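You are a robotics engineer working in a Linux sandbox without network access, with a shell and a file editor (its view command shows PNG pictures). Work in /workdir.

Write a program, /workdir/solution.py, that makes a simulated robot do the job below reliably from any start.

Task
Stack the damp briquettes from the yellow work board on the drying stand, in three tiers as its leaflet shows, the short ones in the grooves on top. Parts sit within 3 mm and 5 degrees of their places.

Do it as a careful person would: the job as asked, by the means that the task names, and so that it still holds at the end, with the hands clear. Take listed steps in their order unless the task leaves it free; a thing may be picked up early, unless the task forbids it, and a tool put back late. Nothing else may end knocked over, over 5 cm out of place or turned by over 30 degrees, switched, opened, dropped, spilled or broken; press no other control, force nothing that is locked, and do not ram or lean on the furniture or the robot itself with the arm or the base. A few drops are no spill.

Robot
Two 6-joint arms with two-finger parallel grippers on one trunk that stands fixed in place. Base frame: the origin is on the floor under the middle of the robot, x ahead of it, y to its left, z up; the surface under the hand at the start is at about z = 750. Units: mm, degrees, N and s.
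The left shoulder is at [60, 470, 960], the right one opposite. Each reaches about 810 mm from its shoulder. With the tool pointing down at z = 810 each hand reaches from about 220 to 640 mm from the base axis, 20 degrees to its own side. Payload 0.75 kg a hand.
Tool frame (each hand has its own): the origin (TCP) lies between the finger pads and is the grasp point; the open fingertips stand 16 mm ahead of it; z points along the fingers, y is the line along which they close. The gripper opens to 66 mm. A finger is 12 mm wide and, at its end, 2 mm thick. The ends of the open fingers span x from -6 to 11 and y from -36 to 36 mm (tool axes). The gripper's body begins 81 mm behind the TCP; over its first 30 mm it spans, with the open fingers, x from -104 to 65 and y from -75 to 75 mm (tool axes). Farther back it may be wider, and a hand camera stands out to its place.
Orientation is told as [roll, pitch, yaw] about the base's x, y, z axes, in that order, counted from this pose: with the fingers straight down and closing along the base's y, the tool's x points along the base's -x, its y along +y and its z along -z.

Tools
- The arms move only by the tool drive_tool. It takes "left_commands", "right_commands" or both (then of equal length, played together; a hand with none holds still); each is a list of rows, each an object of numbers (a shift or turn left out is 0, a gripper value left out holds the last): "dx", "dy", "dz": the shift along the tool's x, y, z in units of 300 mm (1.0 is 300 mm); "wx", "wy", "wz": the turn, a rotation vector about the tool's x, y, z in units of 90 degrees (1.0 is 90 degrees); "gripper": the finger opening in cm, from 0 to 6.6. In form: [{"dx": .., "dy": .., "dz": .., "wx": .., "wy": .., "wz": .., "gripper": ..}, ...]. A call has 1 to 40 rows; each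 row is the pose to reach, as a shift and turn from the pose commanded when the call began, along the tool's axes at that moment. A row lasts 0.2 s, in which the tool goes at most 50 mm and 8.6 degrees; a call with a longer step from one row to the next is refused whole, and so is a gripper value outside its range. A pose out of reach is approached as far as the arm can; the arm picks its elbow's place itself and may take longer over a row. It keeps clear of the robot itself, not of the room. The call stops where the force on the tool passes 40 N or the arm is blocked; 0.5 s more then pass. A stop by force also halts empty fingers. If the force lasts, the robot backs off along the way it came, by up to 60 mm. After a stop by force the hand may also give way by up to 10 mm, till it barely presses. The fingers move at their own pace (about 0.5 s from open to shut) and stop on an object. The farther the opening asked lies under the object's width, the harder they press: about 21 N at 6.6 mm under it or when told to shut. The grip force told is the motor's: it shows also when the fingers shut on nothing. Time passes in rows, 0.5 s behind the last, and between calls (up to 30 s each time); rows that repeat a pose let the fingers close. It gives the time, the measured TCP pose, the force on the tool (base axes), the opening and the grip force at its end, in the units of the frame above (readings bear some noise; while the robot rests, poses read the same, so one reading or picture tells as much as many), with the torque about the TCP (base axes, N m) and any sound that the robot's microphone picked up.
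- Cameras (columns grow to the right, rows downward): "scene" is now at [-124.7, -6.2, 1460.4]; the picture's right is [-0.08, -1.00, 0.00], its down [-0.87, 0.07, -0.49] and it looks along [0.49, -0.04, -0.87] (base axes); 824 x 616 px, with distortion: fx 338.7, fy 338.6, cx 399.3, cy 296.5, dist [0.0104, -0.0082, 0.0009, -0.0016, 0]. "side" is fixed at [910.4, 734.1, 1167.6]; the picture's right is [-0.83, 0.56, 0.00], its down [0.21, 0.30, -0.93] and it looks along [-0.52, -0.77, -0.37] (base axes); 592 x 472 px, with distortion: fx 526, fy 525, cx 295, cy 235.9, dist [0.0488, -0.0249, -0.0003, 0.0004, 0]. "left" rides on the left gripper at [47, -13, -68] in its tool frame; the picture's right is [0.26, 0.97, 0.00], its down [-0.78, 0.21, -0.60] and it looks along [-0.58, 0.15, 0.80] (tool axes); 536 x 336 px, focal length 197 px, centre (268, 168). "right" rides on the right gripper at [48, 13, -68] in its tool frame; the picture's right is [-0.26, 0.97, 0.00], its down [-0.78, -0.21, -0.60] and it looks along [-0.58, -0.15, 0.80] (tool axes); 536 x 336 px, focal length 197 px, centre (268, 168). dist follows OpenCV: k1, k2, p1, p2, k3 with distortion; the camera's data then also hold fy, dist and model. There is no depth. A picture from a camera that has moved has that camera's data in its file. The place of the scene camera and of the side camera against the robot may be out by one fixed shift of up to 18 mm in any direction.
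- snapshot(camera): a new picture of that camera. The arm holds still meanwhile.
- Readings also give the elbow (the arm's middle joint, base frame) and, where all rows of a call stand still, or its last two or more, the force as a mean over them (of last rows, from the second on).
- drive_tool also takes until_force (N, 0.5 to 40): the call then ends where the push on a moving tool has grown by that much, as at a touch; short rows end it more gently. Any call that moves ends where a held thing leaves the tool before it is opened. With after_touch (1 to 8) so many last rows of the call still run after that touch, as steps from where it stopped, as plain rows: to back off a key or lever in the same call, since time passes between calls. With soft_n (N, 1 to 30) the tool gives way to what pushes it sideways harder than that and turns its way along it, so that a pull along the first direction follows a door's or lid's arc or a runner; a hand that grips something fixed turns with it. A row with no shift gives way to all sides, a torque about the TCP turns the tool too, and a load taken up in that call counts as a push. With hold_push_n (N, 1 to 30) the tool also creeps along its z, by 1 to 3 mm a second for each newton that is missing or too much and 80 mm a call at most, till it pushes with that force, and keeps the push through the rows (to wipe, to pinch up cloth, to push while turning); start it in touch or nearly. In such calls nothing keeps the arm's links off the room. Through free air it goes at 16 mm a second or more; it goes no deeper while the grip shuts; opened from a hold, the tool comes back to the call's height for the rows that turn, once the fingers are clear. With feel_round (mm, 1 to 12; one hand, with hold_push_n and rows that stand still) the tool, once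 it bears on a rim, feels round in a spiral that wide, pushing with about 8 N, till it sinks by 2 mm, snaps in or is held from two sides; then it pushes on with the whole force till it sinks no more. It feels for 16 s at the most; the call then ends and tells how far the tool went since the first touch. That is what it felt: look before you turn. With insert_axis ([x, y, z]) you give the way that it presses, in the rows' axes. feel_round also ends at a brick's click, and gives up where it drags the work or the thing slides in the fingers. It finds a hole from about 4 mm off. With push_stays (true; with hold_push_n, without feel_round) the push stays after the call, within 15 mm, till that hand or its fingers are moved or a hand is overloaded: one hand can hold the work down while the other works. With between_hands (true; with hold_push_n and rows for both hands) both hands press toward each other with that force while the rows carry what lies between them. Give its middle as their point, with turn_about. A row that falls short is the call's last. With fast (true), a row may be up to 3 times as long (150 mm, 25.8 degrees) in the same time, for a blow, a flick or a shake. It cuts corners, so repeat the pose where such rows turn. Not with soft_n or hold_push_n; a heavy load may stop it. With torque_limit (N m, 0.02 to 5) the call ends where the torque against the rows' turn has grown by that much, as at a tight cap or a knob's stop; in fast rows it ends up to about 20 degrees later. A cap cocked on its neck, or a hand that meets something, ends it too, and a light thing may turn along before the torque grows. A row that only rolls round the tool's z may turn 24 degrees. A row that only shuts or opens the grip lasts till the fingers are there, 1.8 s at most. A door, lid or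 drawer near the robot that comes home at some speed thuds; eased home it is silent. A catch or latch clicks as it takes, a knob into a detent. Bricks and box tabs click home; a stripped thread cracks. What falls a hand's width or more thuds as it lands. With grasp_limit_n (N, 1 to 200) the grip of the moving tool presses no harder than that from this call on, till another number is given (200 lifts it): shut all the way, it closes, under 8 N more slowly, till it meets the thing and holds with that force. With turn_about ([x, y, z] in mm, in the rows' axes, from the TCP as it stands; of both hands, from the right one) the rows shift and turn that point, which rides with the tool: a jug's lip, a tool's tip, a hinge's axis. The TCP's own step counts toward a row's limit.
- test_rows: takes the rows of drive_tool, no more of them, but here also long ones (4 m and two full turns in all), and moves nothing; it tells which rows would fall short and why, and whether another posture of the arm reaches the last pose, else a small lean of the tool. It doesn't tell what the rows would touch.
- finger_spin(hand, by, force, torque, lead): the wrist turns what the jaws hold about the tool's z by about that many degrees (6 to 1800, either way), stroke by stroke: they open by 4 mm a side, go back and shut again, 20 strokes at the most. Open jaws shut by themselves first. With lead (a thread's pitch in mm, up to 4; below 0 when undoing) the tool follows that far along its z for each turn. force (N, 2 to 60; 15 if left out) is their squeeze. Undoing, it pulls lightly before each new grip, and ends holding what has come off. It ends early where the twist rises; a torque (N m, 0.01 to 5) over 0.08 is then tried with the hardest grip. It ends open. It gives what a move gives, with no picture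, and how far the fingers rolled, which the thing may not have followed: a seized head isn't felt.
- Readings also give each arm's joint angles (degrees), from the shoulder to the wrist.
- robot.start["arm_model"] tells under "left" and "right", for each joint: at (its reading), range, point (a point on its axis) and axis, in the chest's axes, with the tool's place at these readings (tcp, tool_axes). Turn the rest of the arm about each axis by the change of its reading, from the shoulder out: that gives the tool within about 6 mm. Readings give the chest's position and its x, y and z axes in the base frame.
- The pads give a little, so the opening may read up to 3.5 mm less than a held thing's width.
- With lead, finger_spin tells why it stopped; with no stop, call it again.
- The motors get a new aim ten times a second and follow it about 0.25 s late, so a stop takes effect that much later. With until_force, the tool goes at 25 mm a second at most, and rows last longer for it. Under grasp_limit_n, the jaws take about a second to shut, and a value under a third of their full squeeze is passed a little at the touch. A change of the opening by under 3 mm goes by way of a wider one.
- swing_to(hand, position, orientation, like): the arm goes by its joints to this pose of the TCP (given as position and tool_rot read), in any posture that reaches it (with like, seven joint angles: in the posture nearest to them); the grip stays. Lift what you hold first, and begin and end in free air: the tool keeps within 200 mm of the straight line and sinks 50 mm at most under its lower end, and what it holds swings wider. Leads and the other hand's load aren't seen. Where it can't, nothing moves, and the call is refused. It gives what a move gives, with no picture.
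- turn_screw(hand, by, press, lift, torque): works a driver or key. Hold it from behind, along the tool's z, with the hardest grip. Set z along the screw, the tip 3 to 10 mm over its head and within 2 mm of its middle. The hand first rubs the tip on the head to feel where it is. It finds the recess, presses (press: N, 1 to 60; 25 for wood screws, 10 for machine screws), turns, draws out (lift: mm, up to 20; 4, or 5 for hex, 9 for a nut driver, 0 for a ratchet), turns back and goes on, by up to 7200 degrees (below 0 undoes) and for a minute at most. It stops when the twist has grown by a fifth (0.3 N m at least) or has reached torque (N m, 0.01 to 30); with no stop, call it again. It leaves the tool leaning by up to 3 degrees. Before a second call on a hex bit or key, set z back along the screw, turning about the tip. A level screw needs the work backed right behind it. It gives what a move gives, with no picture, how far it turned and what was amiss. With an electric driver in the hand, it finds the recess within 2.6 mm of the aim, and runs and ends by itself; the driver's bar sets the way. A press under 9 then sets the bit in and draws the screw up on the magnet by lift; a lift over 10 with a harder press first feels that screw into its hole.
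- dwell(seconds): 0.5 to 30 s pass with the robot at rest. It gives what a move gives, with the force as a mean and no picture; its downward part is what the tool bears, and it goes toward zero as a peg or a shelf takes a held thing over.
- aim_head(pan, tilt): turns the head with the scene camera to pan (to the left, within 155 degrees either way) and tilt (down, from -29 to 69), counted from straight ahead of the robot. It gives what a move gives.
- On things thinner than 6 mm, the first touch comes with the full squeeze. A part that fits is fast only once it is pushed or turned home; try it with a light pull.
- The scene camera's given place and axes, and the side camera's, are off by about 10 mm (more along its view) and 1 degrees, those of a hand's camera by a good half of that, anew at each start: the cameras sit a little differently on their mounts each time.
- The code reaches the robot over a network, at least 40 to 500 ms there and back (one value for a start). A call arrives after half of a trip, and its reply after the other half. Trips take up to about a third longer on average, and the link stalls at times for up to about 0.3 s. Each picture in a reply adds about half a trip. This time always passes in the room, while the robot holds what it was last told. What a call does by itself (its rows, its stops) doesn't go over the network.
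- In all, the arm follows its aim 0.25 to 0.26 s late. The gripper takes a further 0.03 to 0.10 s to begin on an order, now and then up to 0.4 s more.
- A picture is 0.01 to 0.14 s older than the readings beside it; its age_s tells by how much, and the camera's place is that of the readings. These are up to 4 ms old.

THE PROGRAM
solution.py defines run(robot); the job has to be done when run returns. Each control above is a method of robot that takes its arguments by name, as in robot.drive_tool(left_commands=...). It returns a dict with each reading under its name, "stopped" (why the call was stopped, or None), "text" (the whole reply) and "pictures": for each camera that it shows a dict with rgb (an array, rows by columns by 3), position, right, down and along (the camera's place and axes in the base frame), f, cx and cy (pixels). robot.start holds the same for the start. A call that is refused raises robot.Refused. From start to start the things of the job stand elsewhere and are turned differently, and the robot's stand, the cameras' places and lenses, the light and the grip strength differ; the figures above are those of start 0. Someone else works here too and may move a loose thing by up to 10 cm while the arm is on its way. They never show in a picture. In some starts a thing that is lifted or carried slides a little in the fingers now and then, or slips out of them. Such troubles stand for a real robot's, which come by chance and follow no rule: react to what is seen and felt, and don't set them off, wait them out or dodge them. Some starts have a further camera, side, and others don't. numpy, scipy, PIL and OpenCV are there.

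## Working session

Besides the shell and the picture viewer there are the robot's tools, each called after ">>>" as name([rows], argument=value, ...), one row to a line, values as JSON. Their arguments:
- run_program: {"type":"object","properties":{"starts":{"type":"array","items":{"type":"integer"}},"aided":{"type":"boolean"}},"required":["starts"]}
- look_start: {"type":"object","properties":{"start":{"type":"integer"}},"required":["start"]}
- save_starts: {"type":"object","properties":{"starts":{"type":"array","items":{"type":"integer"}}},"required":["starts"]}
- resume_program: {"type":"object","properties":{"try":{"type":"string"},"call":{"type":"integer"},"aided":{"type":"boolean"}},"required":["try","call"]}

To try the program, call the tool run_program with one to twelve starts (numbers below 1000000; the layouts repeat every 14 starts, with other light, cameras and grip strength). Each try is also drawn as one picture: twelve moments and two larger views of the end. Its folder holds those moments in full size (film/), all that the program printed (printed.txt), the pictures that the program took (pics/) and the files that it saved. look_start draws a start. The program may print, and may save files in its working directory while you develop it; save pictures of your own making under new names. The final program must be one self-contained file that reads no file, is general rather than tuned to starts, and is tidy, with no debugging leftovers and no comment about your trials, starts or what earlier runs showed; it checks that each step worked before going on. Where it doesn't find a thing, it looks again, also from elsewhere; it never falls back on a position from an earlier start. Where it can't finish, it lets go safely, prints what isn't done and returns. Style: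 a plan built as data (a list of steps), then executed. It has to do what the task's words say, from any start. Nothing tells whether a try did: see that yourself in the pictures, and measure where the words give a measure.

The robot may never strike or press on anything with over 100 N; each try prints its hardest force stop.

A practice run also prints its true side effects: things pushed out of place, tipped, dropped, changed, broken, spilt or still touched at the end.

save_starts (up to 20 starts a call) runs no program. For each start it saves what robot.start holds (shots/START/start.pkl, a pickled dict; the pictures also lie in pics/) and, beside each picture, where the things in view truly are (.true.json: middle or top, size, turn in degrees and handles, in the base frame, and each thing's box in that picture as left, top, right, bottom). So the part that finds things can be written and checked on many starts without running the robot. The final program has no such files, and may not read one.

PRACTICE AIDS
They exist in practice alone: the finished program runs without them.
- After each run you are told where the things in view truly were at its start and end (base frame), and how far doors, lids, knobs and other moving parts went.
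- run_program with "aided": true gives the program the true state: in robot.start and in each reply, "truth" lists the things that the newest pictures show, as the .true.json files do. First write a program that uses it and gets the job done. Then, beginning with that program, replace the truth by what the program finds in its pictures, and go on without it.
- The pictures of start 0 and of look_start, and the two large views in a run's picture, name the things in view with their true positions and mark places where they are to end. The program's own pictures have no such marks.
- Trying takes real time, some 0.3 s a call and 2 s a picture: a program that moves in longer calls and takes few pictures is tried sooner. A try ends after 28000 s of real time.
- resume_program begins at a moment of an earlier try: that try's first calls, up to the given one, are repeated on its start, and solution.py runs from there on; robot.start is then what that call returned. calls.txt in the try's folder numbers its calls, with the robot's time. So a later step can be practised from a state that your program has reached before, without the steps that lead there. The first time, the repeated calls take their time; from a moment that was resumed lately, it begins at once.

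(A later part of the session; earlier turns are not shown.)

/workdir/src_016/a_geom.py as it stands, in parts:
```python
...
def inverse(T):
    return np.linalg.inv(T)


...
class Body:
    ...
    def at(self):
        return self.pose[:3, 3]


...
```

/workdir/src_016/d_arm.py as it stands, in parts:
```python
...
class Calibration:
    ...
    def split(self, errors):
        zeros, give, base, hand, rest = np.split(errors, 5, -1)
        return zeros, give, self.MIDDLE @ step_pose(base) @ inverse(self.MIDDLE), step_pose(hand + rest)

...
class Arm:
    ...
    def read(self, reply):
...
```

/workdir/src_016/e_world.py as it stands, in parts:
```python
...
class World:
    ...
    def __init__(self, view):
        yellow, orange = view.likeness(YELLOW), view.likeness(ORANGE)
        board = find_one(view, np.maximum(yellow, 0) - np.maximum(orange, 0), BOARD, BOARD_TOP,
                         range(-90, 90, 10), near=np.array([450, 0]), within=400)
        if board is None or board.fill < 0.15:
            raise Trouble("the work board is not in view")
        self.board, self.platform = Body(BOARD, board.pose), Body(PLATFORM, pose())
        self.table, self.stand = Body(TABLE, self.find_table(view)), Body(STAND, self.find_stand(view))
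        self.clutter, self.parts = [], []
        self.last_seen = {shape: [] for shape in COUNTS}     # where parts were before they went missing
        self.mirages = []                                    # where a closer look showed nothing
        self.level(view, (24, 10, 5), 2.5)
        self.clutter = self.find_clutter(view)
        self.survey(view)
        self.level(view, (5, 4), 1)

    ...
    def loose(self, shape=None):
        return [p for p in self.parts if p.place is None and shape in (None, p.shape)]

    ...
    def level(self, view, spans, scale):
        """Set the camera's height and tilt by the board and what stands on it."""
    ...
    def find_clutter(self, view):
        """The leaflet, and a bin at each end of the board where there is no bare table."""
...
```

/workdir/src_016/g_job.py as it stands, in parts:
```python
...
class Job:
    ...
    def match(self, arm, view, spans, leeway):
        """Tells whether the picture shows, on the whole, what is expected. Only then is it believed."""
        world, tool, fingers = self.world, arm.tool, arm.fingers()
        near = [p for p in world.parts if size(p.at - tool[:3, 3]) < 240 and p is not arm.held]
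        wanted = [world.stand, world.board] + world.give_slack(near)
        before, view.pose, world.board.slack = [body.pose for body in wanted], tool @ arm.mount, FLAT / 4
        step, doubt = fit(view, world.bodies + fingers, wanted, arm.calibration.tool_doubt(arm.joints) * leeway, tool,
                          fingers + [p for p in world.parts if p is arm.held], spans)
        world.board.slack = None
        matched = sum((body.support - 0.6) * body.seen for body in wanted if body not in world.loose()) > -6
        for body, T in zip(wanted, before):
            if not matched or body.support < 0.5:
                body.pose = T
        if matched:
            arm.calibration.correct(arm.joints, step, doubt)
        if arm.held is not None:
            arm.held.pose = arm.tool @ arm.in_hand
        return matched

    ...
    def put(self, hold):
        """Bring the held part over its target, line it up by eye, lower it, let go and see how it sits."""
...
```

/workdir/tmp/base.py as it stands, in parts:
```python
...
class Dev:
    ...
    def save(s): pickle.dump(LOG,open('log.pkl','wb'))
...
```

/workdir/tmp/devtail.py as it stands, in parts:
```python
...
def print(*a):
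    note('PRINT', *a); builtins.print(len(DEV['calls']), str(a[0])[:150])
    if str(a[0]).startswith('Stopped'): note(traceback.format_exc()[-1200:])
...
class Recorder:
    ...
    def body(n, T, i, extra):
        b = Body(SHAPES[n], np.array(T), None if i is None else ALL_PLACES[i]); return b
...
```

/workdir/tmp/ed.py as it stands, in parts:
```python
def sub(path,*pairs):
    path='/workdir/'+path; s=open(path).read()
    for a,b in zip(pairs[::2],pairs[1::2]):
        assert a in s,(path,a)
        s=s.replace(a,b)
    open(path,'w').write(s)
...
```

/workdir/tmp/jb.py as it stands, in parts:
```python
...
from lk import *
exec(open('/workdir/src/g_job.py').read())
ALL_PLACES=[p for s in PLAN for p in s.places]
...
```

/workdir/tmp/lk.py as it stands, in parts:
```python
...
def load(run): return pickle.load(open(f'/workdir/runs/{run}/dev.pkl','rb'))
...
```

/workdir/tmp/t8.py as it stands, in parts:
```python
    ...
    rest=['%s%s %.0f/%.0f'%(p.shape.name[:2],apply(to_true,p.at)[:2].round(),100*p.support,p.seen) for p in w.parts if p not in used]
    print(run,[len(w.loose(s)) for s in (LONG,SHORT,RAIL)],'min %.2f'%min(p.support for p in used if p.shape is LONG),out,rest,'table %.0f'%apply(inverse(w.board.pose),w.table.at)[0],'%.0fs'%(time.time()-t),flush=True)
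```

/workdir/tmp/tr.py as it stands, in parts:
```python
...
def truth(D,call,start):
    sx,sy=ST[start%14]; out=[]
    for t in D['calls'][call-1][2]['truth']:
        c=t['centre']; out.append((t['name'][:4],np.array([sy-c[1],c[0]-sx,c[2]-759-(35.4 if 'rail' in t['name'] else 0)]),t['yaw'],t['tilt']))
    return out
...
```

```bash
cd /workdir/tmp; export OMP_NUM_THREADS=1; python3 - <<'E'
exec(open('ed.py').read())
sub('src/e_world.py','''        self.level(view, (24, 10, 5), 2.5)
        self.clutter = self.find_clutter(view)
''','''        for _ in range(2):
            self.level(view, (24, 10, 5), 2.5)
            self.clutter = self.find_clutter(view)
''')
sub('src/g_job.py','''        matched = sum((body.support - 0.6) * body.seen for body in wanted if body not in world.loose()) > -6
''','''        credit = sum((body.support - 0.6) * body.seen for body in wanted if body is world.stand or body.place is not None)
        matched = credit + max((world.board.support - 0.6) * world.board.seen, -5) > -6
''')
sub('tmp/t8.py',"'%.0fs'%(time.time()-t)","'board',(inverse(w.stand.pose)@w.board.pose)[:2,3].round(1),len(w.clutter),'%.0fs'%(time.time()-t)")
E
R=$(ls ../runs | grep -E '^(009|011|014|015|016)'); A=$(echo "$R" | awk 'NR%2'); B=$(echo "$R" | awk 'NR%2==0')
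(python3 t8.py $A > t8a.txt 2>&1 &) ; timeout 560 python3 t8.py $B > t8b.txt 2>&1; sleep 5; cat t8a.txt t8b.txt | sort | cut -c1-230
```

```text
009_start14 [12, 3, 4] min 0.93 [] ['sh[ 302. -194.] 100/26', 'sh[ 515. -195.] 100/22', 'sh[ 409. -195.] 100/24'] table -202 board [ 1.9 98.2] 2 7s
009_start15 [12, 3, 4] min 0.95 ['long@[ 712. -149.] off 9 True'] ['lo[ 720. -153.] 100/29', 'sh[ 331. -294.] 100/29', 'sh[ 352. -194.] 100/24', 'sh[ 566. -196.] 100/21'] table -246 board [ 2.1 99. ] 2 8s
009_start17 [12, 3, 4] min 0.90 ['long@[665. -75.] off 6 True'] ['lo[670. -78.] 100/33', 'sh[ 278. -254.] 100/34', 'sh[ 516. -145.] 100/19', 'sh[ 410. -145.] 100/24'] table -199 board [ 1.3 98.5] 2 8s
009_start18 [12, 3, 3] min 0.85 ['long@[ 739. -181.] off 7 True', 'rail@[523.  59.] off 49 True'] ['lo[ 746. -184.] 93/30', 'sh[ 403. -243.] 100/26', 'sh[ 617. -244.] 100/23', 'sh[ 511. -244.] 100/26'] table -258 board [ 0.9 99.5]
009_start20 [12, 3, 4] min 0.93 [] ['sh[ 260. -324.] 96/26', 'sh[ 516. -245.] 100/23', 'sh[ 410. -244.] 100/22'] table -198 board [ 1.5 98.2] 2 11s
009_start21 [11, 3, 4] min 0.96 ['long@[610. 213.] off 161 True', 'long@[ 622. -166.] off 13 True'] ['lo[ 633. -170.] 100/24', 'sh[ 287. -329.] 100/29', 'sh[ 524. -124.] 96/26', 'sh[ 409. -195.] 100/19'] table -202 board [ 2.1 97.
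009_start24 [12, 3, 4] min 0.91 [] ['sh[ 303. -194.] 100/26', 'sh[ 425. -179.] 96/24', 'sh[626. -30.] 100/18'] table -203 board [ 1.6 98.3] 2 7s
009_start27 [12, 3, 4] min 0.96 ['long@[ 621. -174.] off 14 True'] ['lo[ 633. -178.] 100/30', 'sh[ 317. -348.] 100/32', 'sh[ 517. -246.] 100/23', 'sh[ 410. -245.] 100/27'] table -199 board [ 1.9 98.3] 2 11s
011_start28 [12, 3, 4] min 0.96 [] ['sh[ 303. -193.] 100/23', 'sh[ 516. -194.] 100/25', 'sh[ 410. -194.] 100/24'] table -198 board [ 0.3 99.2] 2 9s
011_start29 [12, 3, 4] min 1.00 ['long@[ 712. -149.] off 9 True'] ['lo[ 720. -152.] 100/26', 'sh[ 332. -294.] 100/31', 'sh[ 352. -194.] 100/22', 'sh[ 567. -195.] 100/21'] table -247 board [ 2.  98.2] 2 6s
011_start31 [12, 3, 4] min 1.00 ['long@[665. -75.] off 8 True'] ['lo[672. -79.] 100/31', 'sh[ 278. -255.] 100/31', 'sh[ 517. -146.] 100/20', 'sh[ 410. -145.] 100/19'] table -202 board [ 2.  97.9] 2 6s
011_start32 [12, 3, 4] min 0.96 ['long@[ 739. -181.] off 9 True'] ['lo[ 745. -188.] 100/25', 'sh[ 401. -245.] 100/24', 'sh[ 616. -247.] 100/25', 'sh[ 509. -247.] 100/27'] table -258 board [ 3.  98.8] 2 8s
011_start33 [12, 2, 4] min 1.00 [] ['sh[ 304. -337.] 100/28', 'sh[ 409. -244.] 100/24'] table -202 board [ 1.5 98.3] 2 7s
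011_start35 [11, 3, 4] min 0.92 ['long@[610. 213.] off 160 True', 'long@[ 622. -166.] off 6 True'] ['lo[ 627. -170.] 100/26', 'sh[ 287. -330.] 100/35', 'sh[ 522. -125.] 100/29', 'sh[ 409. -196.] 100/23'] table -203 board [ 2.6 97.
011_start36 [12, 3, 4] min 0.96 ['long@[579. 191.] off 8 True'] ['sh[ 302. -243.] 100/25', 'sh[ 515. -245.] 100/26', 'lo[587. 191.] 100/24', 'sh[ 422. -232.] 100/31'] table -199 board [ 1.3 98.6] 2 7s
011_start37 [11, 3, 4] min 1.00 ['long@[615. -14.] off 218 True', 'long@[ 658. -224.] off 7 True'] ['lo[ 664. -227.] 100/29', 'sh[ 254. -344.] 100/25', 'sh[ 410. -295.] 100/27', 'sh[ 517. -242.] 100/26'] table -199 board [ 1.9 98.
011_start38 [12, 2, 4] min 0.97 [] ['sh[ 302. -193.] 100/24', 'sh[ 424. -179.] 100/27'] table -203 board [ 1.5 98.4] 2 8s
011_start41 [12, 3, 4] min 0.90 ['long@[ 621. -174.] off 14 True', 'rail@[602.  80.] off 7 False'] ['ra[609.  80.] 88/88', 'lo[ 633. -178.] 100/32', 'sh[ 317. -348.] 100/28', 'sh[ 516. -246.] 100/25', 'sh[ 410. -245.] 100/28'] tab
014_start42 [12, 3, 4] min 1.00 [] ['sh[ 303. -194.] 100/25', 'sh[ 516. -195.] 100/20', 'sh[ 410. -194.] 100/25'] table -202 board [ 1.4 98.6] 2 7s
014_start43 [12, 3, 4] min 0.97 ['long@[ 712. -149.] off 8 True', 'rail@[567. 109.] off 10 True'] ['ra[576. 112.] 78/75', 'lo[ 719. -152.] 100/29', 'sh[ 332. -294.] 100/34', 'sh[ 566. -195.] 100/21', 'sh[ 353. -193.] 100/23'] tabl
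014_start45 [12, 3, 4] min 1.00 ['rail@[517. 159.] off 8 True'] ['ra[525. 160.] 63/97', 'sh[ 278. -256.] 100/29', 'sh[ 409. -145.] 100/21', 'sh[ 516. -146.] 100/17'] table -203 board [ 2.4 96.1] 2 6s
014_start46 [12, 3, 4] min 0.94 ['long@[ 739. -181.] off 7 True'] ['lo[ 744. -186.] 100/28', 'sh[ 402. -244.] 100/24', 'sh[ 615. -246.] 100/21', 'sh[ 509. -245.] 100/29'] table -259 board [ 1.9 99. ] 2 11s
014_start47 [12, 2, 4] min 1.00 [] ['sh[ 303. -336.] 100/31', 'sh[ 410. -243.] 100/28'] table -203 board [ 0.7 98.4] 2 8s
014_start49 [11, 3, 4] min 0.94 ['long@[610. 213.] off 159 True', 'long@[ 622. -166.] off 12 True', 'rail@[517. 109.] off 10 True'] ['ra[527. 110.] 80/84', 'lo[ 631. -171.] 100/24', 'sh[ 287. -328.] 100/30', 'sh[ 522. -125.] 100/2
014_start50 [12, 3, 4] min 0.96 ['long@[579. 191.] off 8 True'] ['sh[ 303. -243.] 100/27', 'sh[ 515. -244.] 100/26', 'sh[ 423. -232.] 100/29', 'lo[587. 191.] 90/21'] table -198 board [ 1.1 98.5] 2 7s
014_start51 [11, 3, 4] min 0.93 ['long@[615. -14.] off 218 True', 'long@[ 658. -224.] off 6 True'] ['lo[ 664. -226.] 100/31', 'sh[ 255. -344.] 100/35', 'sh[ 409. -294.] 100/29', 'sh[ 516. -242.] 100/30'] table -198 board [ 1.2 98.
014_start52 [12, 2, 4] min 0.97 ['long@[ 670. -163.] off 6 True'] ['lo[ 675. -166.] 100/34', 'sh[ 303. -195.] 100/25', 'sh[ 426. -180.] 100/25'] table -198 board [ 2.6 98.4] 2 7s
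014_start53 [12, 3, 4] min 0.85 ['long@[556. 424.] off 6 True', 'long@[679. -72.] off 7 True'] ['lo[561. 428.] 100/23', 'lo[686. -73.] 100/36', 'sh[ 254. -217.] 100/32', 'sh[ 516. -143.] 100/21', 'sh[ 318. -123.] 93/30'] table -19
014_start54 [12, 3, 4] min 0.95 ['long@[ 692. -159.] off 7 True', 'rail@[520.  59.] off 15 True', 'rail@[567.  59.] off 10 True'] ['ra[577.  62.] 80/65', 'ra[535.  62.] 72/90', 'lo[ 698. -162.] 100/28', 'sh[ 302. -226.] 100/22', '
014_start55 [12, 3, 4] min 0.92 ['long@[ 621. -174.] off 12 True', 'rail@[602.  80.] off 7 False'] ['ra[609.  81.] 83/82', 'lo[ 632. -177.] 100/28', 'sh[ 317. -348.] 100/25', 'sh[ 516. -245.] 100/21', 'sh[ 410. -245.] 100/22'] tab
015_start56 [12, 3, 4] min 1.00 [] ['sh[ 303. -194.] 100/22', 'sh[ 515. -195.] 100/22', 'sh[ 409. -195.] 100/22'] table -202 board [ 1.8 98.3] 2 8s
015_start57 [12, 3, 4] min 0.97 ['long@[ 712. -149.] off 9 True'] ['lo[ 721. -152.] 100/23', 'sh[ 333. -294.] 100/26', 'sh[ 354. -194.] 100/24', 'sh[ 567. -195.] 100/22'] table -247 board [ 1.8 98.6] 2 7s
015_start58 [12, 3, 4] min 0.97 [] ['sh[ 303. -346.] 100/35', 'sh[ 245. -244.] 100/32', 'sh[ 533. -230.] 100/27'] table -199 board [ 0.8 98.4] 2 8s
015_start59 [12, 3, 4] min 0.94 [] ['sh[ 278. -254.] 100/29', 'sh[ 516. -145.] 100/22', 'sh[ 410. -144.] 100/25'] table -198 board [ 0.9 98.8] 2 7s
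015_start60 [12, 3, 4] min 0.92 ['long@[ 739. -181.] off 7 True'] ['lo[ 744. -187.] 100/26', 'sh[ 402. -246.] 100/20', 'sh[ 619. -248.] 100/20', 'sh[ 509. -247.] 100/24'] table -258 board [ 4.4 98.2] 2 9s
015_start61 [12, 3, 4] min 0.93 [] ['sh[ 303. -337.] 100/39', 'sh[ 409. -244.] 100/28', 'sh[636.  -6.] 100/11'] table -202 board [ 1.1 98.4] 2 7s
015_start62 [12, 3, 4] min 0.85 [] ['sh[ 260. -323.] 97/30', 'sh[ 516. -244.] 100/28', 'sh[ 410. -244.] 100/29'] table -199 board [ 1.  98.5] 2 13s
015_start63 [11, 3, 4] min 0.96 ['long@[610. 213.] off 161 True', 'long@[ 622. -166.] off 6 True'] ['lo[ 627. -168.] 100/30', 'sh[ 288. -328.] 100/28', 'sh[ 523. -124.] 100/28', 'sh[ 410. -195.] 100/22'] table -202 board [ 1.7 98.
015_start66 [12, 2, 4] min 0.96 ['rail@[517. 109.] off 8 True'] ['ra[524. 110.] 75/101', 'sh[ 302. -193.] 100/26', 'sh[ 425. -179.] 100/25'] table -198 board [ 1.3 98.4] 2 8s
015_start67 [12, 3, 4] min 0.91 ['long@[556. 424.] off 7 True', 'long@[679. -72.] off 8 True'] ['lo[687. -75.] 100/33', 'lo[561. 428.] 100/19', 'sh[ 253. -219.] 100/35', 'sh[ 318. -126.] 100/29', 'sh[ 517. -146.] 100/22'] table -1
015_start68 [12, 3, 4] min 0.85 [] ['sh[ 566. -245.] 100/25', 'sh[ 302. -225.] 100/26', 'sh[ 460. -244.] 100/28'] table -246 board [ 0.9 98.8] 2 6s
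015_start69 [12, 3, 4] min 1.00 ['long@[ 621. -174.] off 14 True', 'rail@[602.  80.] off 7 False'] ['ra[609.  80.] 83/88', 'lo[ 632. -178.] 100/28', 'sh[ 316. -347.] 100/27', 'sh[ 516. -245.] 100/24', 'sh[ 409. -244.] 100/23'] tab
016_start70 [12, 3, 4] min 1.00 [] ['sh[ 303. -195.] 100/25', 'sh[ 515. -196.] 100/20', 'sh[ 409. -196.] 100/25'] table -198 board [ 2.7 95.3] 2 6s
016_start71 [12, 3, 4] min 1.00 ['long@[ 712. -149.] off 10 True', 'rail@[567. 109.] off 6 True'] ['ra[573. 110.] 78/96', 'lo[ 721. -153.] 100/30', 'sh[ 333. -294.] 100/32', 'sh[ 353. -194.] 100/21', 'sh[ 567. -195.] 100/20'] tabl
016_start73 [12, 3, 4] min 0.96 ['long@[665. -75.] off 6 True'] ['lo[671. -77.] 100/36', 'sh[ 279. -254.] 100/37', 'sh[ 516. -144.] 100/25', 'sh[ 410. -144.] 100/27'] table -202 board [ 0.9 98.5] 2 8s
016_start74 [12, 3, 4] min 0.86 ['long@[ 739. -181.] off 8 True'] ['lo[ 746. -185.] 97/30', 'sh[ 403. -242.] 100/26', 'sh[ 617. -245.] 100/27', 'sh[ 511. -245.] 100/23'] table -258 board [  0.9 100. ] 2 8s
016_start75 [12, 2, 4] min 0.95 [] ['sh[ 303. -336.] 100/33', 'sh[ 409. -243.] 100/29'] table -198 board [ 0.1 98.8] 2 7s
016_start77 [11, 3, 4] min 0.97 ['long@[610. 213.] off 160 True', 'long@[ 622. -166.] off 14 True'] ['lo[ 633. -171.] 100/24', 'sh[ 287. -329.] 100/30', 'sh[ 523. -124.] 100/29', 'sh[ 409. -195.] 100/23'] table -199 board [ 2.  97
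016_start78 [12, 3, 4] min 0.97 ['long@[579. 191.] off 8 True', 'rail@[611.   0.] off 11 True'] ['ra[622.  -0.] 71/126', 'sh[ 302. -243.] 100/29', 'sh[ 515. -245.] 100/28', 'sh[ 423. -232.] 100/27', 'lo[587. 191.] 100/21'] table -
016_start79 [11, 3, 4] min 0.92 ['long@[615. -14.] off 217 True', 'long@[ 658. -224.] off 7 True'] ['lo[ 665. -225.] 100/31', 'sh[ 255. -343.] 100/37', 'sh[ 518. -241.] 94/31', 'sh[ 410. -293.] 100/30'] table -198 board [ 0.4 98.4
016_start80 [12, 2, 4] min 0.94 [] ['sh[ 303. -194.] 100/27', 'sh[ 425. -179.] 100/26'] table -198 board [ 1.2 98.4] 2 8s
016_start81 [12, 3, 4] min 0.96 ['long@[679. -72.] off 6 True', 'rail@[517. 159.] off 6 True'] ['ra[523. 161.] 76/76', 'lo[684. -75.] 100/27', 'sh[ 252. -220.] 100/29', 'sh[ 516. -145.] 100/20', 'sh[ 318. -127.] 100/26'] table -19
016_start82 [12, 3, 4] min 0.94 ['rail@[520.  59.] off 8 True'] ['ra[528.  59.] 70/103', 'sh[ 301. -223.] 100/27', 'sh[ 565. -245.] 100/24', 'sh[ 459. -245.] 100/26'] table -247 board [ 1.6 98.8] 2 8s
016_start83 [12, 3, 4] min 0.92 ['long@[ 621. -174.] off 11 True'] ['lo[ 630. -178.] 100/30', 'sh[ 317. -347.] 96/23', 'sh[ 409. -244.] 100/21', 'sh[ 515. -245.] 100/20'] table -198 board [ 1.9 97.9] 2 12s
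```

```bash
cd /workdir/tmp; export OMP_NUM_THREADS=1; cat q17.py; cat q8.py; python3 q17.py 016 | head -50
```

```text
from tr import *
rows=[]
for pre in sys.argv[1:]:
  for r in sorted(glob.glob('../runs/%s*'%pre)):
    D=pickle.load(open(r+'/dev.pkl','rb')); start=int(r.split('start')[1]); L=open(r+'/log.txt').read().split('\n')
    def top(c):
        return np.array(sorted([(t[1][0],t[1][1],t[3]) for t in truth(D,c,start) if t[0]=='long' and t[1][2]>150]))
    for i,l in enumerate(L):
        w=l.split()
        if len(w)>3 and w[2]=='PUT': put=w
        if len(w)>3 and w[2]=='grip' and not w[3].startswith('(0') and put[4]=='short' and 'place' in put:
            c=int(w[0]); ih=[x for x in L[:i] if 'inhand' in x][-1].split(); at=np.array(ih[5:8],float)
            if at[2]<170: continue
            a,b,d,e=top(int(put[0])),top(c-1),top(c),top(c+1)
            if not len(a)==len(b)==len(d)==len(e)==4: continue
            k=int(round(at[0]/54))+1; pl=[x for x in L[i:] if 'PLACED' in x][0].split()
            gap=lambda t:t[k+1,0]-t[k,0]
            rows.append((at[2]-180.7,gap(b)-gap(a),gap(d)-gap(b),gap(e)-gap(d),k,at[0]-54*(k-1),gap(a),float(ih[11]) ,float(pl[6]) if pl[3]=='SH' else np.nan,np.abs(d[:,2]-b[:,2]).sum(),start))
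rows=np.array(sorted(rows)); np.set_printoptions(suppress=True,linewidth=150)
for part in np.array_split(rows,5): print(len(part),np.nanmean(part,0).round(2))
for k in range(3): print(k,np.nanmean(rows[rows[:,4]==k],0).round(2))
print(rows[(rows[:,2]>=2)|(rows[:,1]>=2)].round(1))
from tr import *
for r in sorted(glob.glob('../runs/%s*'%sys.argv[1])):
    D=pickle.load(open(r+'/dev.pkl','rb')); start=int(r.split('start')[1]); L=open(r+'/log.txt').read().split('\n')
    ev=[(int(l.split()[0]),l) for l in L if (' TAKE ' in l and 'short' in l)]
    if not ev: continue
    print('==',start); last=None
    rel={int(l.split()[0]):[x for x in L[:i] if 'inhand' in x][-1].split()[3:8] for i,l in enumerate(L) if ' grip (' in l and not ' grip (0' in l}
    for c in range(ev[0][0],len(D['calls'])+1):
        if 'truth' not in D['calls'][c-1][2]: continue
        top=sorted([(int(t[1][0]),int(t[1][1]),t[3]) for t in truth(D,c,start) if t[0]=='long' and t[1][2]>150])
        if top!=last or c in rel: print(c,top,rel.get(c,''))
        last=top
8 [ 1.3   0.12  0.12  0.    1.5  -0.01 54.5   6.55 -0.76  0.75 76.38]
7 [ 1.66  0.14  0.    0.    0.71  0.21 53.57  6.33 -0.06  0.14 78.43]
7 [ 1.93  0.14  0.    0.    1.   -0.   54.    6.4  -0.03  0.14 78.43]
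7 [ 2.29  0.    0.    0.    0.43 -0.33 53.86  5.7   0.34  0.29 74.71]
7 [ 2.66  0.    0.29  0.    1.29  0.16 54.    5.49  0.47  0.43 76.71]
0 [ 2.08  0.08  0.    0.    0.    0.03 53.83  6.14  0.13  0.25 76.92]
1 [ 1.92  0.17  0.17  0.    1.   -0.1  54.    6.14 -0.21  0.25 76.92]
2 [ 1.85  0.    0.08  0.    2.    0.08 54.17  6.03 -0.01  0.58 76.92]
[]
```

```bash
cd /workdir/tmp; export OMP_NUM_THREADS=1; python3 q8.py 016_start71 | cut -c1-200 | tail -70; grep -E "PRINT|PLACED|TAKE|PUT" ../runs/016_start71/log.txt | awk '$1>=400' | cut -c1-170
```

```text
== 71
490 [(-80, 0, 0), (-26, 0, 60), (27, 0, 0), (83, 0, 0)] 
506 [(-80, 0, 0), (-27, 0, 60), (27, 0, 0), (83, 0, 0)] ['86/56', 'at', '-0.2', '0.1', '183.5']
528 [(-80, 0, 0), (-27, 0, 59), (27, 0, 0), (84, 0, 4)] ['75/44', 'at', '53.8', '0.6', '182.0']
550 [(-80, 0, 0), (-27, 0, 59), (27, 0, 0), (84, 0, 4)] ['85/55', 'at', '244.8', '-54.8', '20.7']
580 [(-80, 0, 0), (-27, 0, 59), (27, 0, 0), (84, 0, 4)] ['94/54', 'at', '-79.9', '171.2', '20.1']
603 [(-80, 0, 0), (-27, 0, 60), (27, 0, 0), (84, 0, 4)] ['79/53', 'at', '-54.6', '0.4', '182.9']
400 773 PUT right long  380 133 917 hd 1 place z 0.26 0.48 -0.83 grip 2.7 -0.0 13.8 q 62 60 34 0 53 66
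419 800 PRINT third tier: the long briquette does not sit in its place
422 810 TAKE left long  378 134 916 hd -1  z -0.00 -0.00 -1.00 grip 3.8 0.0 5.0 q -47 34 73 1 73 -47
432 829 PUT left long  380 133 917 hd 1 place z -0.00 -0.00 -1.00 grip 4.7 -0.1 4.0 q -47 35 73 1 73 -48
442 843 PLACED LO -0.4 0.2 -0.5 1.6d lags -0.04 -0.35 -0.16 -0.18 -0.26 0.10 0.23 -0.15 0.42 0.04 -0.00 0.32
445 850 TAKE right long  732 -154 768 hd -8  z 0.73 0.05 -0.69 grip -33.7 -1.9 8.9 q 33 77 37 -42 31 77
455 879 PUT right long  515 26 777 hd 91  z -0.15 0.70 -0.70 grip -32.3 -1.6 9.5 q 34 76 36 53 59 -75
464 901 PLACED  lags -0.07 0.12 -0.68 -0.24 0.07 0.32 0.10 0.03 -0.21 -0.20 0.26 0.40
467 910 TAKE left long  516 25 777 hd 89  z -0.01 -0.50 -0.87 grip 7.8 0.0 5.9 q -37 69 44 -30 54 -111
477 928 PUT left long  381 79 916 hd 1 place z 0.50 0.00 -0.87 grip 7.7 -0.2 5.8 q -62 33 81 33 57 101
487 951 PLACED LO -0.4 0.4 -0.9 0.5d lags -0.05 -0.22 -0.28 -0.04 -0.26 -0.01 0.20 -0.14 0.45 0.04 0.10 0.24
490 960 TAKE right short 368 -199 777 hd -0  z 0.00 0.21 -0.98 grip 0.0 2.5 6.7 q 38 36 104 20 33 -66
499 977 PUT right short 381 106 940 hd 1 place z -0.00 0.54 -0.84 grip -0.1 3.0 7.2 q 56 57 37 22 60 140
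508 994 PLACED SH -0.8 0.2 0.2 0.7d lags -0.15 -0.20 -0.32 -0.18 -0.06 0.05 0.14 -0.03 0.12 -0.01 0.05 0.09
511 1002 TAKE right short 348 -300 767 hd 73  z 0.20 -0.06 -0.98 grip 0.0 2.5 6.7 q 37 29 121 -23 24 76
520 1018 PUT right short 381 52 940 hd 1 place z -0.00 0.54 -0.84 grip 0.3 -0.1 9.5 q 52 45 56 26 54 132
530 1034 PLACED SH 0.5 0.6 -1.3 0.4d lags -0.17 -0.05 -0.44 -0.09 -0.15 0.27 0.10 -0.14 0.11 -0.08 0.17 0.10
533 1042 TAKE right short 581 -198 776 hd 1  z 0.00 0.00 -1.00 grip 0.0 3.8 6.0 q 28 71 35 2 74 -63
543 1064 PUT right short 329 -140 777 hd 61  z 0.00 0.00 -1.00 grip -0.0 5.2 6.2 q 51 41 92 1 46 81
552 1080 PLACED  lags -0.14 -0.14 -0.42 -0.04 -0.28 -0.20 0.22 -0.03 0.23 0.17 0.18 0.15
555 1086 TAKE left short 327 -141 776 hd -120  z 0.57 -0.35 -0.74 grip 0.0 2.5 6.7 q -75 70 47 47 41 -76
567 1110 PUT left short 380 160 940 hd 1 place z -0.00 0.05 -1.00 grip -0.0 2.5 6.7 q -46 32 73 3 79 43
570 1117 PRINT outer grooves: it is not clear how the short briquette sits in the hand
573 1124 PUT left short 550 188 776 hd 61  z 0.18 -0.10 -0.98 grip -0.0 2.5 6.7 q -30 57 62 1 50 -1
582 1142 PLACED  lags -0.09 -0.38 -0.31 -0.13 -0.16 -0.15 -0.00 -0.12 0.64 0.07 0.10 0.16
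585 1148 TAKE left short 552 187 777 hd -120  z 0.18 -0.11 -0.98 grip 0.0 2.5 6.7 q -30 58 61 0 50 0
595 1166 PUT left short 380 160 940 hd 1 place z -0.00 0.05 -1.00 grip -0.2 1.2 6.8 q -46 32 73 3 79 43
605 1182 PLACED SH 0.4 -0.4 0.6 0.8d lags -0.04 -0.40 -0.15 -0.07 -0.45 0.00 0.12 -0.41 0.68 0.13 0.02 0.27
607 1189 PRINT All briquettes are stacked.
```

```bash
cd /workdir/tmp; export OMP_NUM_THREADS=1; grep -E "PRINT|PLACED|PUT" ../runs/016_start71/log.txt | awk '$1>=290 && $1<=400' | cut -c1-120; cat tr.py; cat q5.py;  python3 q5.py 016 | tail -30
```

```text
291 547 PLACED RA 0.0 0.0 0.0 0.0d lags 0.02 -0.36 -0.17 -0.06 -0.24 0.03 0.12 -0.06 0.27 0.15 -0.08 0.26
305 574 PUT left rail 409 107 843 hd -89 place z 0.01 -0.71 -0.71 grip 59.7 0.0 50.8 q -26 29 102 -61 47 -73
315 589 PLACED RA 0.0 -0.0 0.0 0.0d lags -0.19 -0.25 -0.36 -0.24 -0.24 -0.12 -0.14 0.10 0.43 0.10 0.03 0.29
328 615 PUT right long  382 25 916 hd 1 place z 0.25 0.20 -0.95 grip 2.0 -1.9 9.4 q 60 48 52 -6 63 63
339 632 PLACED LO 0.9 -0.1 0.7 0.2d lags -0.09 -0.04 -0.57 -0.01 0.05 -0.01 0.12 0.07 -0.02 0.02 0.37 0.08
352 661 PUT right long  328 -99 777 hd 0  z 0.26 0.00 -0.97 grip 5.9 0.2 5.9 q 62 43 92 -19 40 -104
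362 688 PLACED  lags -0.15 -0.19 -0.22 0.07 -0.21 0.01 0.14 -0.06 0.31 -0.03 0.20 0.05
375 717 PUT left long  380 187 917 hd 1 place z -0.25 0.20 -0.95 grip 6.5 -1.6 7.2 q -41 41 64 -0 94 -44
385 739 PLACED LO 0.0 0.2 -1.1 1.5d lags -0.02 -0.29 -0.27 -0.16 -0.20 -0.11 0.00 -0.02 0.33 0.14 0.05 0.22
400 773 PUT right long  380 133 917 hd 1 place z 0.26 0.48 -0.83 grip 2.7 -0.0 13.8 q 62 60 34 0 53 66
import sys,glob,pickle,numpy as np
ST={0:(319,109),1:(369,109),2:(319,59),3:(319,159),4:(419,59),5:(319,59),6:(319,59),8:(319,59),13:(319,59),7:(319,109),10:(319,109),9:(319,9),11:(319,159),12:(369,59)}
def truth(D,call,start):
    sx,sy=ST[start%14]; out=[]
    for t in D['calls'][call-1][2]['truth']:
        c=t['centre']; out.append((t['name'][:4],np.array([sy-c[1],c[0]-sx,c[2]-759-(35.4 if 'rail' in t['name'] else 0)]),t['yaw'],t['tilt']))
    return out
if __name__=='__main__':
  for r in sorted(glob.glob('../runs/%s*'%sys.argv[1])):
    D=pickle.load(open(r+'/dev.pkl','rb')); start=int(r.split('start')[1]); prev=None; print('==',r[8:]); errs=[]
    for l in open(r+'/log.txt'):
        w=l.split()
        if len(w)<3: continue
        if w[2]=='TAKE': prev=None; what=w[4]; arm=w[3]
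        if w[2]=='inhand':
            k=w.index('|'); p=np.array(w[k+1:k+4],float); a=np.array(w[k+5:k+8],float); at=np.array(w[5:8],float)
            e=np.zeros(3)*np.nan
            if what!='short':
                t=min(truth(D,int(w[0]),start),key=lambda t:np.linalg.norm(t[1]-at)); e=at-t[1]
                if np.abs(at[:2]).max()<100: errs.append(e)
            jump=prev is not None and (np.linalg.norm(p-prev[0])>1.8 or np.degrees(np.linalg.norm(a-prev[1]))>2.5)
            if jump or (np.abs(e).max()>2.6 and np.abs(at[:2]).max()<100): print('  ',w[0],arm,what,w[3],'at',at,'err',e.round(1),('JUMP %s rot %.0f'%((p-prev[0]).round(1),np.degrees(np.linalg.norm(a-prev[1]))) if jump else ''))
            prev=(p,a)
    errs=np.array(errs); print('   median err',np.median(errs,0).round(1),'mad',np.median(np.abs(errs-np.median(errs,0)),0).round(1))
from tr import *
rows=[]
for r in sorted(glob.glob('../runs/%s*'%sys.argv[1])):
    D=pickle.load(open(r+'/dev.pkl','rb')); start=int(r.split('start')[1]); L=open(r+'/log.txt').read().split('\n')
    for i,l in enumerate(L):
        w=l.split()
        if len(w)>3 and w[2]=='PUT': put=w
        if len(w)>3 and w[2]=='grip' and not w[3].startswith('(0') and put[4]=='long' and 'place' in put:
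            c=int(w[0]); ih=[x for x in L[:i] if 'inhand' in x][-1].split(); at=np.array(ih[5:8],float)
            if abs(int(ih[0])-c)>1: continue
            nom=np.array([np.round((at[0]-27)/54)*54+27,0,np.round((at[2]-45.5)/56)*56+45.5])
            ts=[min(truth(D,k,start),key=lambda t:np.linalg.norm(t[1]-at)) for k in (c-1,c,c+1,c+2,min(c+6,len(D['calls'])))]
            k=put.index('z')
            print(start,c,put[3][0],'z',*put[k+1:k+3],'g',put[k+5],put[k+7],'est',(at-nom).round(1),'x:',[int(t[1][0]-nom[0]) for t in ts],'y:',[int(t[1][1]) for t in ts[::2]],'z',[float(t[1][2]-nom[2]) for t in ts[:2]],'tilt',[t[3] for t in ts[:4]])
            rows.append([t[1][0]-nom[0] for t in ts])
rows=np.array(rows); 
for k in range(5): print(k,np.bincount(np.abs(rows[:,k]).astype(int)))
82 65 l z 0.00 0.00 g 4.3 4.2 est [0.7 0.4 0.7] x: [1, 0, 0, 0, 0] y: [0, 0, 0] z [0.5, -0.5] tilt [2, 0, 0, 0]
82 92 r z -0.01 0.00 g 3.9 4.2 est [ 0.5 -0.2  1.3] x: [0, 0, 0, 0, 0] y: [0, 0, 0] z [-0.5, -0.5] tilt [0, 0, 0, 0]
82 114 l z 0.02 -0.00 g 3.1 4.2 est [0.2 0.1 2.2] x: [0, 0, 0, 0, 0] y: [-1, 1, 1] z [2.5, -0.5] tilt [1, 0, 0, 0]
82 187 l z 0.01 0.00 g 2.6 5.7 est [-0.3 -0.1  0.4] x: [0, 0, 0, 0, 0] y: [-1, -2, -2] z [0.5, -0.5] tilt [1, 0, 0, 0]
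82 216 l z -0.01 0.00 g 2.6 5.7 est [ 0.3 -0.2  1.1] x: [0, 0, 0, 0, 0] y: [-1, 0, 0] z [0.5, -0.5] tilt [1, 0, 0, 0]
82 242 r z -0.00 0.00 g 3.8 3.8 est [-0.2 -0.4  1.6] x: [-1, 0, 0, 0, 0] y: [-1, -1, -1] z [-0.5, -0.5] tilt [0, 0, 0, 0]
82 270 l z 0.00 0.00 g 3.3 4.4 est [-0.5 -0.4  0.8] x: [-1, 0, 0, 0, 0] y: [-1, -1, -1] z [0.5, -0.5] tilt [1, 0, 0, 0]
82 297 l z -0.02 -0.21 g 3.7 8.6 est [0.5 0.6 0.8] x: [0, 0, 0, 0, 0] y: [0, 0, 0] z [1.5, -0.5] tilt [2, 0, 0, 0]
82 412 r z 0.26 -0.00 g 4.4 4.4 est [-0.2  0.3  2.6] x: [0, 0, 0, 0, 0] y: [1, 1, 1] z [2.5, -0.5] tilt [1, 0, 0, 0]
82 435 r z 0.26 0.48 g 6.2 7.0 est [0.3 0.  1.4] x: [2, 2, 2, 2, 2] y: [-1, -1, -1] z [3.5, -0.5] tilt [30, 28, 28, 28]
82 467 r z 0.28 0.20 g 0.3 13.0 est [ 0.3 -0.3  1.1] x: [1, 1, 1, 1, 1] y: [-2, -2, -2] z [0.5, -0.5] tilt [31, 30, 30, 30]
82 523 l z -0.50 -0.18 g 8.0 5.8 est [0.3 0.  1.4] x: [0, 2, 2, 2, 2] y: [0, 0, 0] z [2.5, -0.5] tilt [115, 120, 120, 120]
82 547 l z 0.00 -0.00 g 6.3 5.1 est [-0.6 -0.4  1.6] x: [0, -1, -1, -1, -1] y: [-1, -1, -1] z [2.5, -0.5] tilt [119, 120, 120, 120]
83 40 r z -0.01 0.00 g 4.5 4.3 est [ 0.5 -0.1  1.8] x: [0, 1, 1, 1, 1] y: [0, 0, 0] z [0.5, -0.5] tilt [1, 0, 0, 0]
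83 61 l z -0.02 0.00 g 2.8 5.9 est [-0.6  0.1  1.4] x: [0, -1, -1, -1, -1] y: [0, 0, 0] z [0.5, -0.5] tilt [1, 0, 0, 0]
83 88 l z 0.01 -0.00 g 4.1 5.8 est [-0.4 -0.1  1.1] x: [-1, 0, 0, 0, 0] y: [0, 1, 1] z [0.5, -0.5] tilt [0, 0, 0, 0]
83 112 l z 0.01 -0.00 g 3.9 5.2 est [ 0.4 -0.4  1.4] x: [0, -1, -1, -1, -1] y: [0, 0, 0] z [0.5, -0.5] tilt [1, 0, 0, 0]
83 187 l z -0.01 0.00 g 3.2 4.9 est [-0.2 -0.1  1.2] x: [0, 0, 0, 0, 0] y: [0, 0, 0] z [0.5, -0.5] tilt [1, 0, 0, 0]
83 208 r z -0.02 0.00 g 3.1 3.7 est [-0.1  0.1  1.3] x: [0, 0, 0, 0, 0] y: [0, 0, 0] z [0.5, -0.5] tilt [1, 0, 0, 0]
83 231 l z 0.00 -0.00 g 3.6 5.0 est [0.3 0.6 2.1] x: [0, 1, 1, 1, 1] y: [0, 0, 0] z [2.5, -0.5] tilt [3, 0, 0, 0]
83 252 l z 0.01 -0.00 g 3.6 5.1 est [0.2 0.1 2.2] x: [0, 0, 0, 0, 0] y: [0, 0, 0] z [1.5, -0.5] tilt [0, 0, 0, 0]
83 374 r z 0.01 -0.00 g 4.1 5.4 est [-0.6  0.1  0.7] x: [0, 0, 0, 0, 0] y: [0, 0, 0] z [0.5, -0.5] tilt [1, 0, 0, 0]
83 398 r z 0.01 0.50 g 4.2 8.7 est [ 0.3 -0.2  1. ] x: [0, 0, 0, 0, 0] y: [0, 0, 0] z [0.5, -0.5] tilt [30, 30, 30, 30]
83 428 r z 0.26 -0.00 g 5.2 7.1 est [-0.1  0.1  1. ] x: [0, 0, 0, 0, 0] y: [0, 1, 1] z [0.5, -0.5] tilt [1, 0, 0, 0]
83 471 l z -0.25 0.00 g 4.4 3.4 est [-0.2  0.2  2. ] x: [0, 1, 1, 1, 1] y: [0, 0, 0] z [0.5, -0.5] tilt [3, 0, 0, 0]
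0 [110  38   1]
1 [97 48  4]
2 [97 48  4]
3 [97 48  4]
4 [97 48  4]
```

```bash
cd /workdir/tmp; export OMP_NUM_THREADS=1; python3 q5.py 016 | grep -E "x: \[[^]]*2" ; python3 q5.py 016 | grep -E "y: \[[^]]*[23]"; cat > q21.py <<'E'
# end errors of each run (truth), plus history of 2mm+ ones
from tr import *
def nominal(at): return np.array([np.round((at[0]-27)/54)*54+27,0,np.round((at[2]-45.5)/56)*56+45.5])
H=[]
for pre in sys.argv[1:]:
  for r in sorted(glob.glob('../runs/%s*'%pre)):
    D=pickle.load(open(r+'/dev.pkl','rb')); start=int(r.split('start')[1]); n=len(D['calls'])
    T=[t for t in truth(D,n,start) if t[0]=='long']; E=np.array([t[1]-nominal(t[1]) for t in T]); H+=list(np.hypot(*E[:,:2].T))
    out=[]
    for t,e in zip(T,E):
        if np.hypot(*e[:2])>=2:
            hist=[];last=None
            for c in range(1,n+1):
                if 'truth' not in D['calls'][c-1][2]: continue
                u=[u for u in truth(D,c,start) if u[0]=='long' and np.linalg.norm(u[1]-nominal(t[1]))<6]
                now=tuple((u[0][1]-nominal(t[1]))[:2].astype(int).tolist()) if u else None
                if now!=last and now: hist.append('%d:%d,%d'%(c,*now))
                last=now
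            out.append('%s %s'%(nominal(t[1])[::2],' '.join(hist[-6:])))
    print(start,len(T),'max %.1f'%np.hypot(*E[:,:2].T).max(),*['\n     '+o for o in out])
print(np.unique(np.round(H,1),return_counts=True))
E
python3 q21.py 016
```

```text
71 337 r z 0.25 0.20 g 2.0 9.4 est [0.7 0.1 1.7] x: [1, 2, 2, 2, 2] y: [1, 0, 0] z [0.5, -0.5] tilt [1, 0, 0, 0]
81 434 l z 0.02 -0.00 g 3.7 4.1 est [-0.1 -0.5  1.2] x: [0, 2, 2, 2, 2] y: [-1, -1, -1] z [1.5, 0.5] tilt [12, 5, 5, 5]
82 435 r z 0.26 0.48 g 6.2 7.0 est [0.3 0.  1.4] x: [2, 2, 2, 2, 2] y: [-1, -1, -1] z [3.5, -0.5] tilt [30, 28, 28, 28]
82 523 l z -0.50 -0.18 g 8.0 5.8 est [0.3 0.  1.4] x: [0, 2, 2, 2, 2] y: [0, 0, 0] z [2.5, -0.5] tilt [115, 120, 120, 120]
71 417 r z 0.26 0.48 g 2.7 13.8 est [ 0.5 -0.3  0.4] x: [1, 1, 1, 1, 1] y: [-3, -3, -3] z [0.5, -0.5] tilt [63, 60, 60, 60]
78 201 r z 0.02 0.00 g 3.3 3.6 est [0.1 0.3 1.2] x: [0, 0, 0, 0, 0] y: [2, 2, 2] z [0.5, -0.5] tilt [1, 0, 0, 0]
78 224 l z -0.49 -0.01 g 6.0 2.6 est [0.5 0.7 1.1] x: [0, 0, 0, 0, 0] y: [2, 2, 2] z [0.5, -0.5] tilt [0, 0, 0, 0]
78 421 r z 0.26 0.00 g 21.5 7.4 est [-0.2 -0.4  1.7] x: [0, -1, -1, -1, -1] y: [-2, -2, -2] z [0.5, -0.5] tilt [0, 0, 0, 0]
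79 127 r z 0.01 0.00 g 3.3 4.6 est [-0.2  0.1  1.9] x: [-1, -1, -1, -1, -1] y: [1, 2, 2] z [1.5, -0.5] tilt [1, 0, 0, 0]
79 226 l z 0.03 0.00 g 3.2 4.1 est [-0.3 -0.4  2. ] x: [0, -1, -1, -1, -1] y: [-2, -2, -2] z [2.5, -0.5] tilt [2, 0, 0, 0]
81 75 l z -0.01 0.00 g 3.1 4.3 est [ 0.  -0.6  1.2] x: [0, -1, -1, -1, -1] y: [-1, -2, -2] z [0.5, -0.5] tilt [0, 0, 0, 0]
82 187 l z 0.01 0.00 g 2.6 5.7 est [-0.3 -0.1  0.4] x: [0, 0, 0, 0, 0] y: [-1, -2, -2] z [0.5, -0.5] tilt [1, 0, 0, 0]
82 467 r z 0.28 0.20 g 0.3 13.0 est [ 0.3 -0.3  1.1] x: [1, 1, 1, 1, 1] y: [-2, -2, -2] z [0.5, -0.5] tilt [31, 30, 30, 30]
70 12 max 1.0
71 12 max 3.0 
     [ 81.  157.5] 333:0,1 334:1,1 337:2,0 528:3,0
73 12 max 1.4
74 12 max 1.4
75 12 max 1.0
77 12 max 1.4
78 12 max 2.2 
     [-81.  101.5] 221:1,1 222:0,2 
     [ 27.  157.5] 416:1,-2 419:0,-2 421:-1,-2 
     [ 81.  101.5] 188:-1,-1 190:0,-1 191:1,1 193:0,3 195:0,2 421:-1,2
79 12 max 2.2 
     [27.  45.5] 118:-1,1 123:0,1 125:-1,1 127:-1,2
80 12 max 1.0
81 12 max 2.2 
     [27.  45.5] 72:0,-1 75:-1,-2
82 12 max 2.2 
     [ 81.  157.5] 407:1,1 408:0,1 409:1,1 410:0,1 467:1,1 633:2,1 
     [-27.  157.5] 433:2,0 434:2,-1 
     [ 27.  157.5] 461:-1,-2 463:1,-3 464:1,-1 465:1,-2 569:1,-3 571:1,-2
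83 12 max 1.0
(array([0. , 1. , 1.4, 2. , 2.2, 3. ]), array([64, 58, 13,  1,  7,  1]))
```

```bash
cd /workdir/tmp; export OMP_NUM_THREADS=1; cat > q22.py <<'E'
# estimate vs truth for stacked longs in all hand looks
from tr import *
def nominal(at): return np.array([np.round((at[0]-27)/54)*54+27,0,np.round((at[2]-45.5)/56)*56+45.5])
rows=[]
for pre in sys.argv[1:]:
  for r in sorted(glob.glob('../runs/%s*'%pre)):
    D=pickle.load(open(r+'/dev.pkl','rb')); start=int(r.split('start')[1]); L=open(r+'/log.txt').read().split('\n')
    rel={}
    for l in L:
        w=l.split()
        if len(w)>3 and w[2]=='PUT': put=w
        if len(w)>3 and w[2]=='grip' and not w[3].startswith('(0') and 'place' in put: rel[int(w[0])+2]=put[4]
    for k,K in enumerate(D['looks']):
        c=K['call']
        if K['doubt'] is None or D['calls'][c-1][1].get('camera') not in('left','right'): continue
        S=[b for b in K['bodies'] if b[0]=='stand']
        if not S: continue
        S=np.linalg.inv(S[0][2]); cc=c
        while 'truth' not in D['calls'][cc-1][2]: cc-=1
        T=[t for t in truth(D,cc,start) if t[0]=='long']
        ns=sum(b[0].startswith('short') and (S@b[2])[2,3]>170 and (S@b[2])[2,3]<184 and b[3] for b in K['bodies'])
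        for b in K['bodies']:
            if not(b[0].startswith('long') and b[3] and b[6]>15 and b[5]>0.5): continue
            at=(S@b[2])[:3,3]; n=nominal(at)
            if np.linalg.norm(at-n)>6 or abs(n[0])>90 or n[2]<40: continue
            t=min(T,key=lambda t:np.linalg.norm(t[1]-at))
            if np.linalg.norm(t[1]-at)>8: continue
            fresh=rel.get(c)=='long' and b[4] is not None and b[4][0]==4
            rows.append((start,c,n[0],n[2],*(at-n)[:2],*(t[1]-n)[:2],b[5],b[6],ns,fresh,rel.get(c)=='short'))
rows=np.array(rows,float); np.save('q22.npy',rows); np.set_printoptions(suppress=True,linewidth=170,precision=2)
def st(name,m):
    e=rows[m,4:6]-rows[m,6:8]; print(name,m.sum(),'mean',e.mean(0),'rms',e.std(0),'max',np.abs(e).max(0))
st('fresh',rows[:,11]>0)
for z in (45.5,101.5,157.5): st('fresh %s'%z,(rows[:,11]>0)&(rows[:,3]==z))
for ns in range(4):
    for lo,hi in((15,25),(25,45),(45,200)): 
        m=(rows[:,3]>150)&(rows[:,10]==ns)&(rows[:,9]>lo)&(rows[:,9]<=hi)&(rows[:,11]==0)
        if m.any(): st('top ns%d seen%d'%(ns,lo),m)
f=rows[rows[:,11]>0]; e=np.hypot(*f[:,4:6].T); t=np.hypot(*f[:,6:8].T)
for lo,hi in zip((0,.5,1,1.25,1.5,1.8,2.1),(.5,1,1.25,1.5,1.8,2.1,9)):
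    m=(e>=lo)&(e<hi); print(lo,hi,m.sum(),dict(zip(*[x.tolist() for x in np.unique(t[m].round(1),return_counts=True)])))
E
python3 q22.py 015 016
```

```text
fresh 298 mean [-0.03 -0.01] rms [0.45 0.6 ] max [1.58 3.07]
fresh 45.5 96 mean [0.06 0.07] rms [0.4  0.45] max [0.89 1.06]
fresh 101.5 100 mean [ 0.01 -0.09] rms [0.37 0.69] max [0.84 3.07]
fresh 157.5 102 mean [-0.14 -0.01] rms [0.53 0.62] max [1.58 2.33]
top ns0 seen15 141 mean [-0.16  0.3 ] rms [0.64 0.62] max [2.31 2.05]
top ns0 seen25 255 mean [-0.26  0.1 ] rms [0.71 0.66] max [2.51 1.76]
top ns0 seen45 128 mean [-0.34 -0.09] rms [0.82 0.54] max [2.39 1.38]
top ns1 seen15 47 mean [-0.33 -0.17] rms [0.58 0.46] max [2.17 1.42]
top ns1 seen25 96 mean [-0.28 -0.11] rms [0.66 0.58] max [2.36 1.63]
top ns1 seen45 51 mean [-0.32 -0.27] rms [0.66 0.49] max [2.   1.21]
top ns2 seen15 58 mean [0.15 0.03] rms [0.88 0.36] max [1.91 0.8 ]
top ns2 seen25 93 mean [-0.12  0.02] rms [0.75 0.45] max [2.47 1.25]
top ns2 seen45 53 mean [-0.2   0.16] rms [0.47 0.53] max [1.25 1.05]
top ns3 seen15 15 mean [0.48 0.08] rms [0.88 0.28] max [2.22 0.64]
top ns3 seen25 53 mean [0.28 0.02] rms [0.62 0.32] max [1.79 0.93]
top ns3 seen45 26 mean [-0.16  0.23] rms [0.5  0.52] max [1.07 1.02]
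0 0.5 95 {0.0: 63, 1.0: 29, 1.4: 2, 2.0: 1}
0.5 1 132 {0.0: 37, 1.0: 69, 1.4: 20, 2.0: 3, 2.2: 2, 4.0: 1}
1 1.25 27 {0.0: 7, 1.0: 10, 1.4: 9, 2.0: 1}
1.25 1.5 17 {0.0: 1, 1.0: 7, 1.4: 5, 2.0: 3, 2.2: 1}
1.5 1.8 10 {1.0: 2, 1.4: 4, 2.2: 3, 3.0: 1}
1.8 2.1 7 {1.0: 2, 1.4: 2, 2.0: 1, 2.2: 2}
2.1 9 10 {0.0: 1, 1.0: 1, 2.0: 3, 2.2: 2, 3.2: 3}
```

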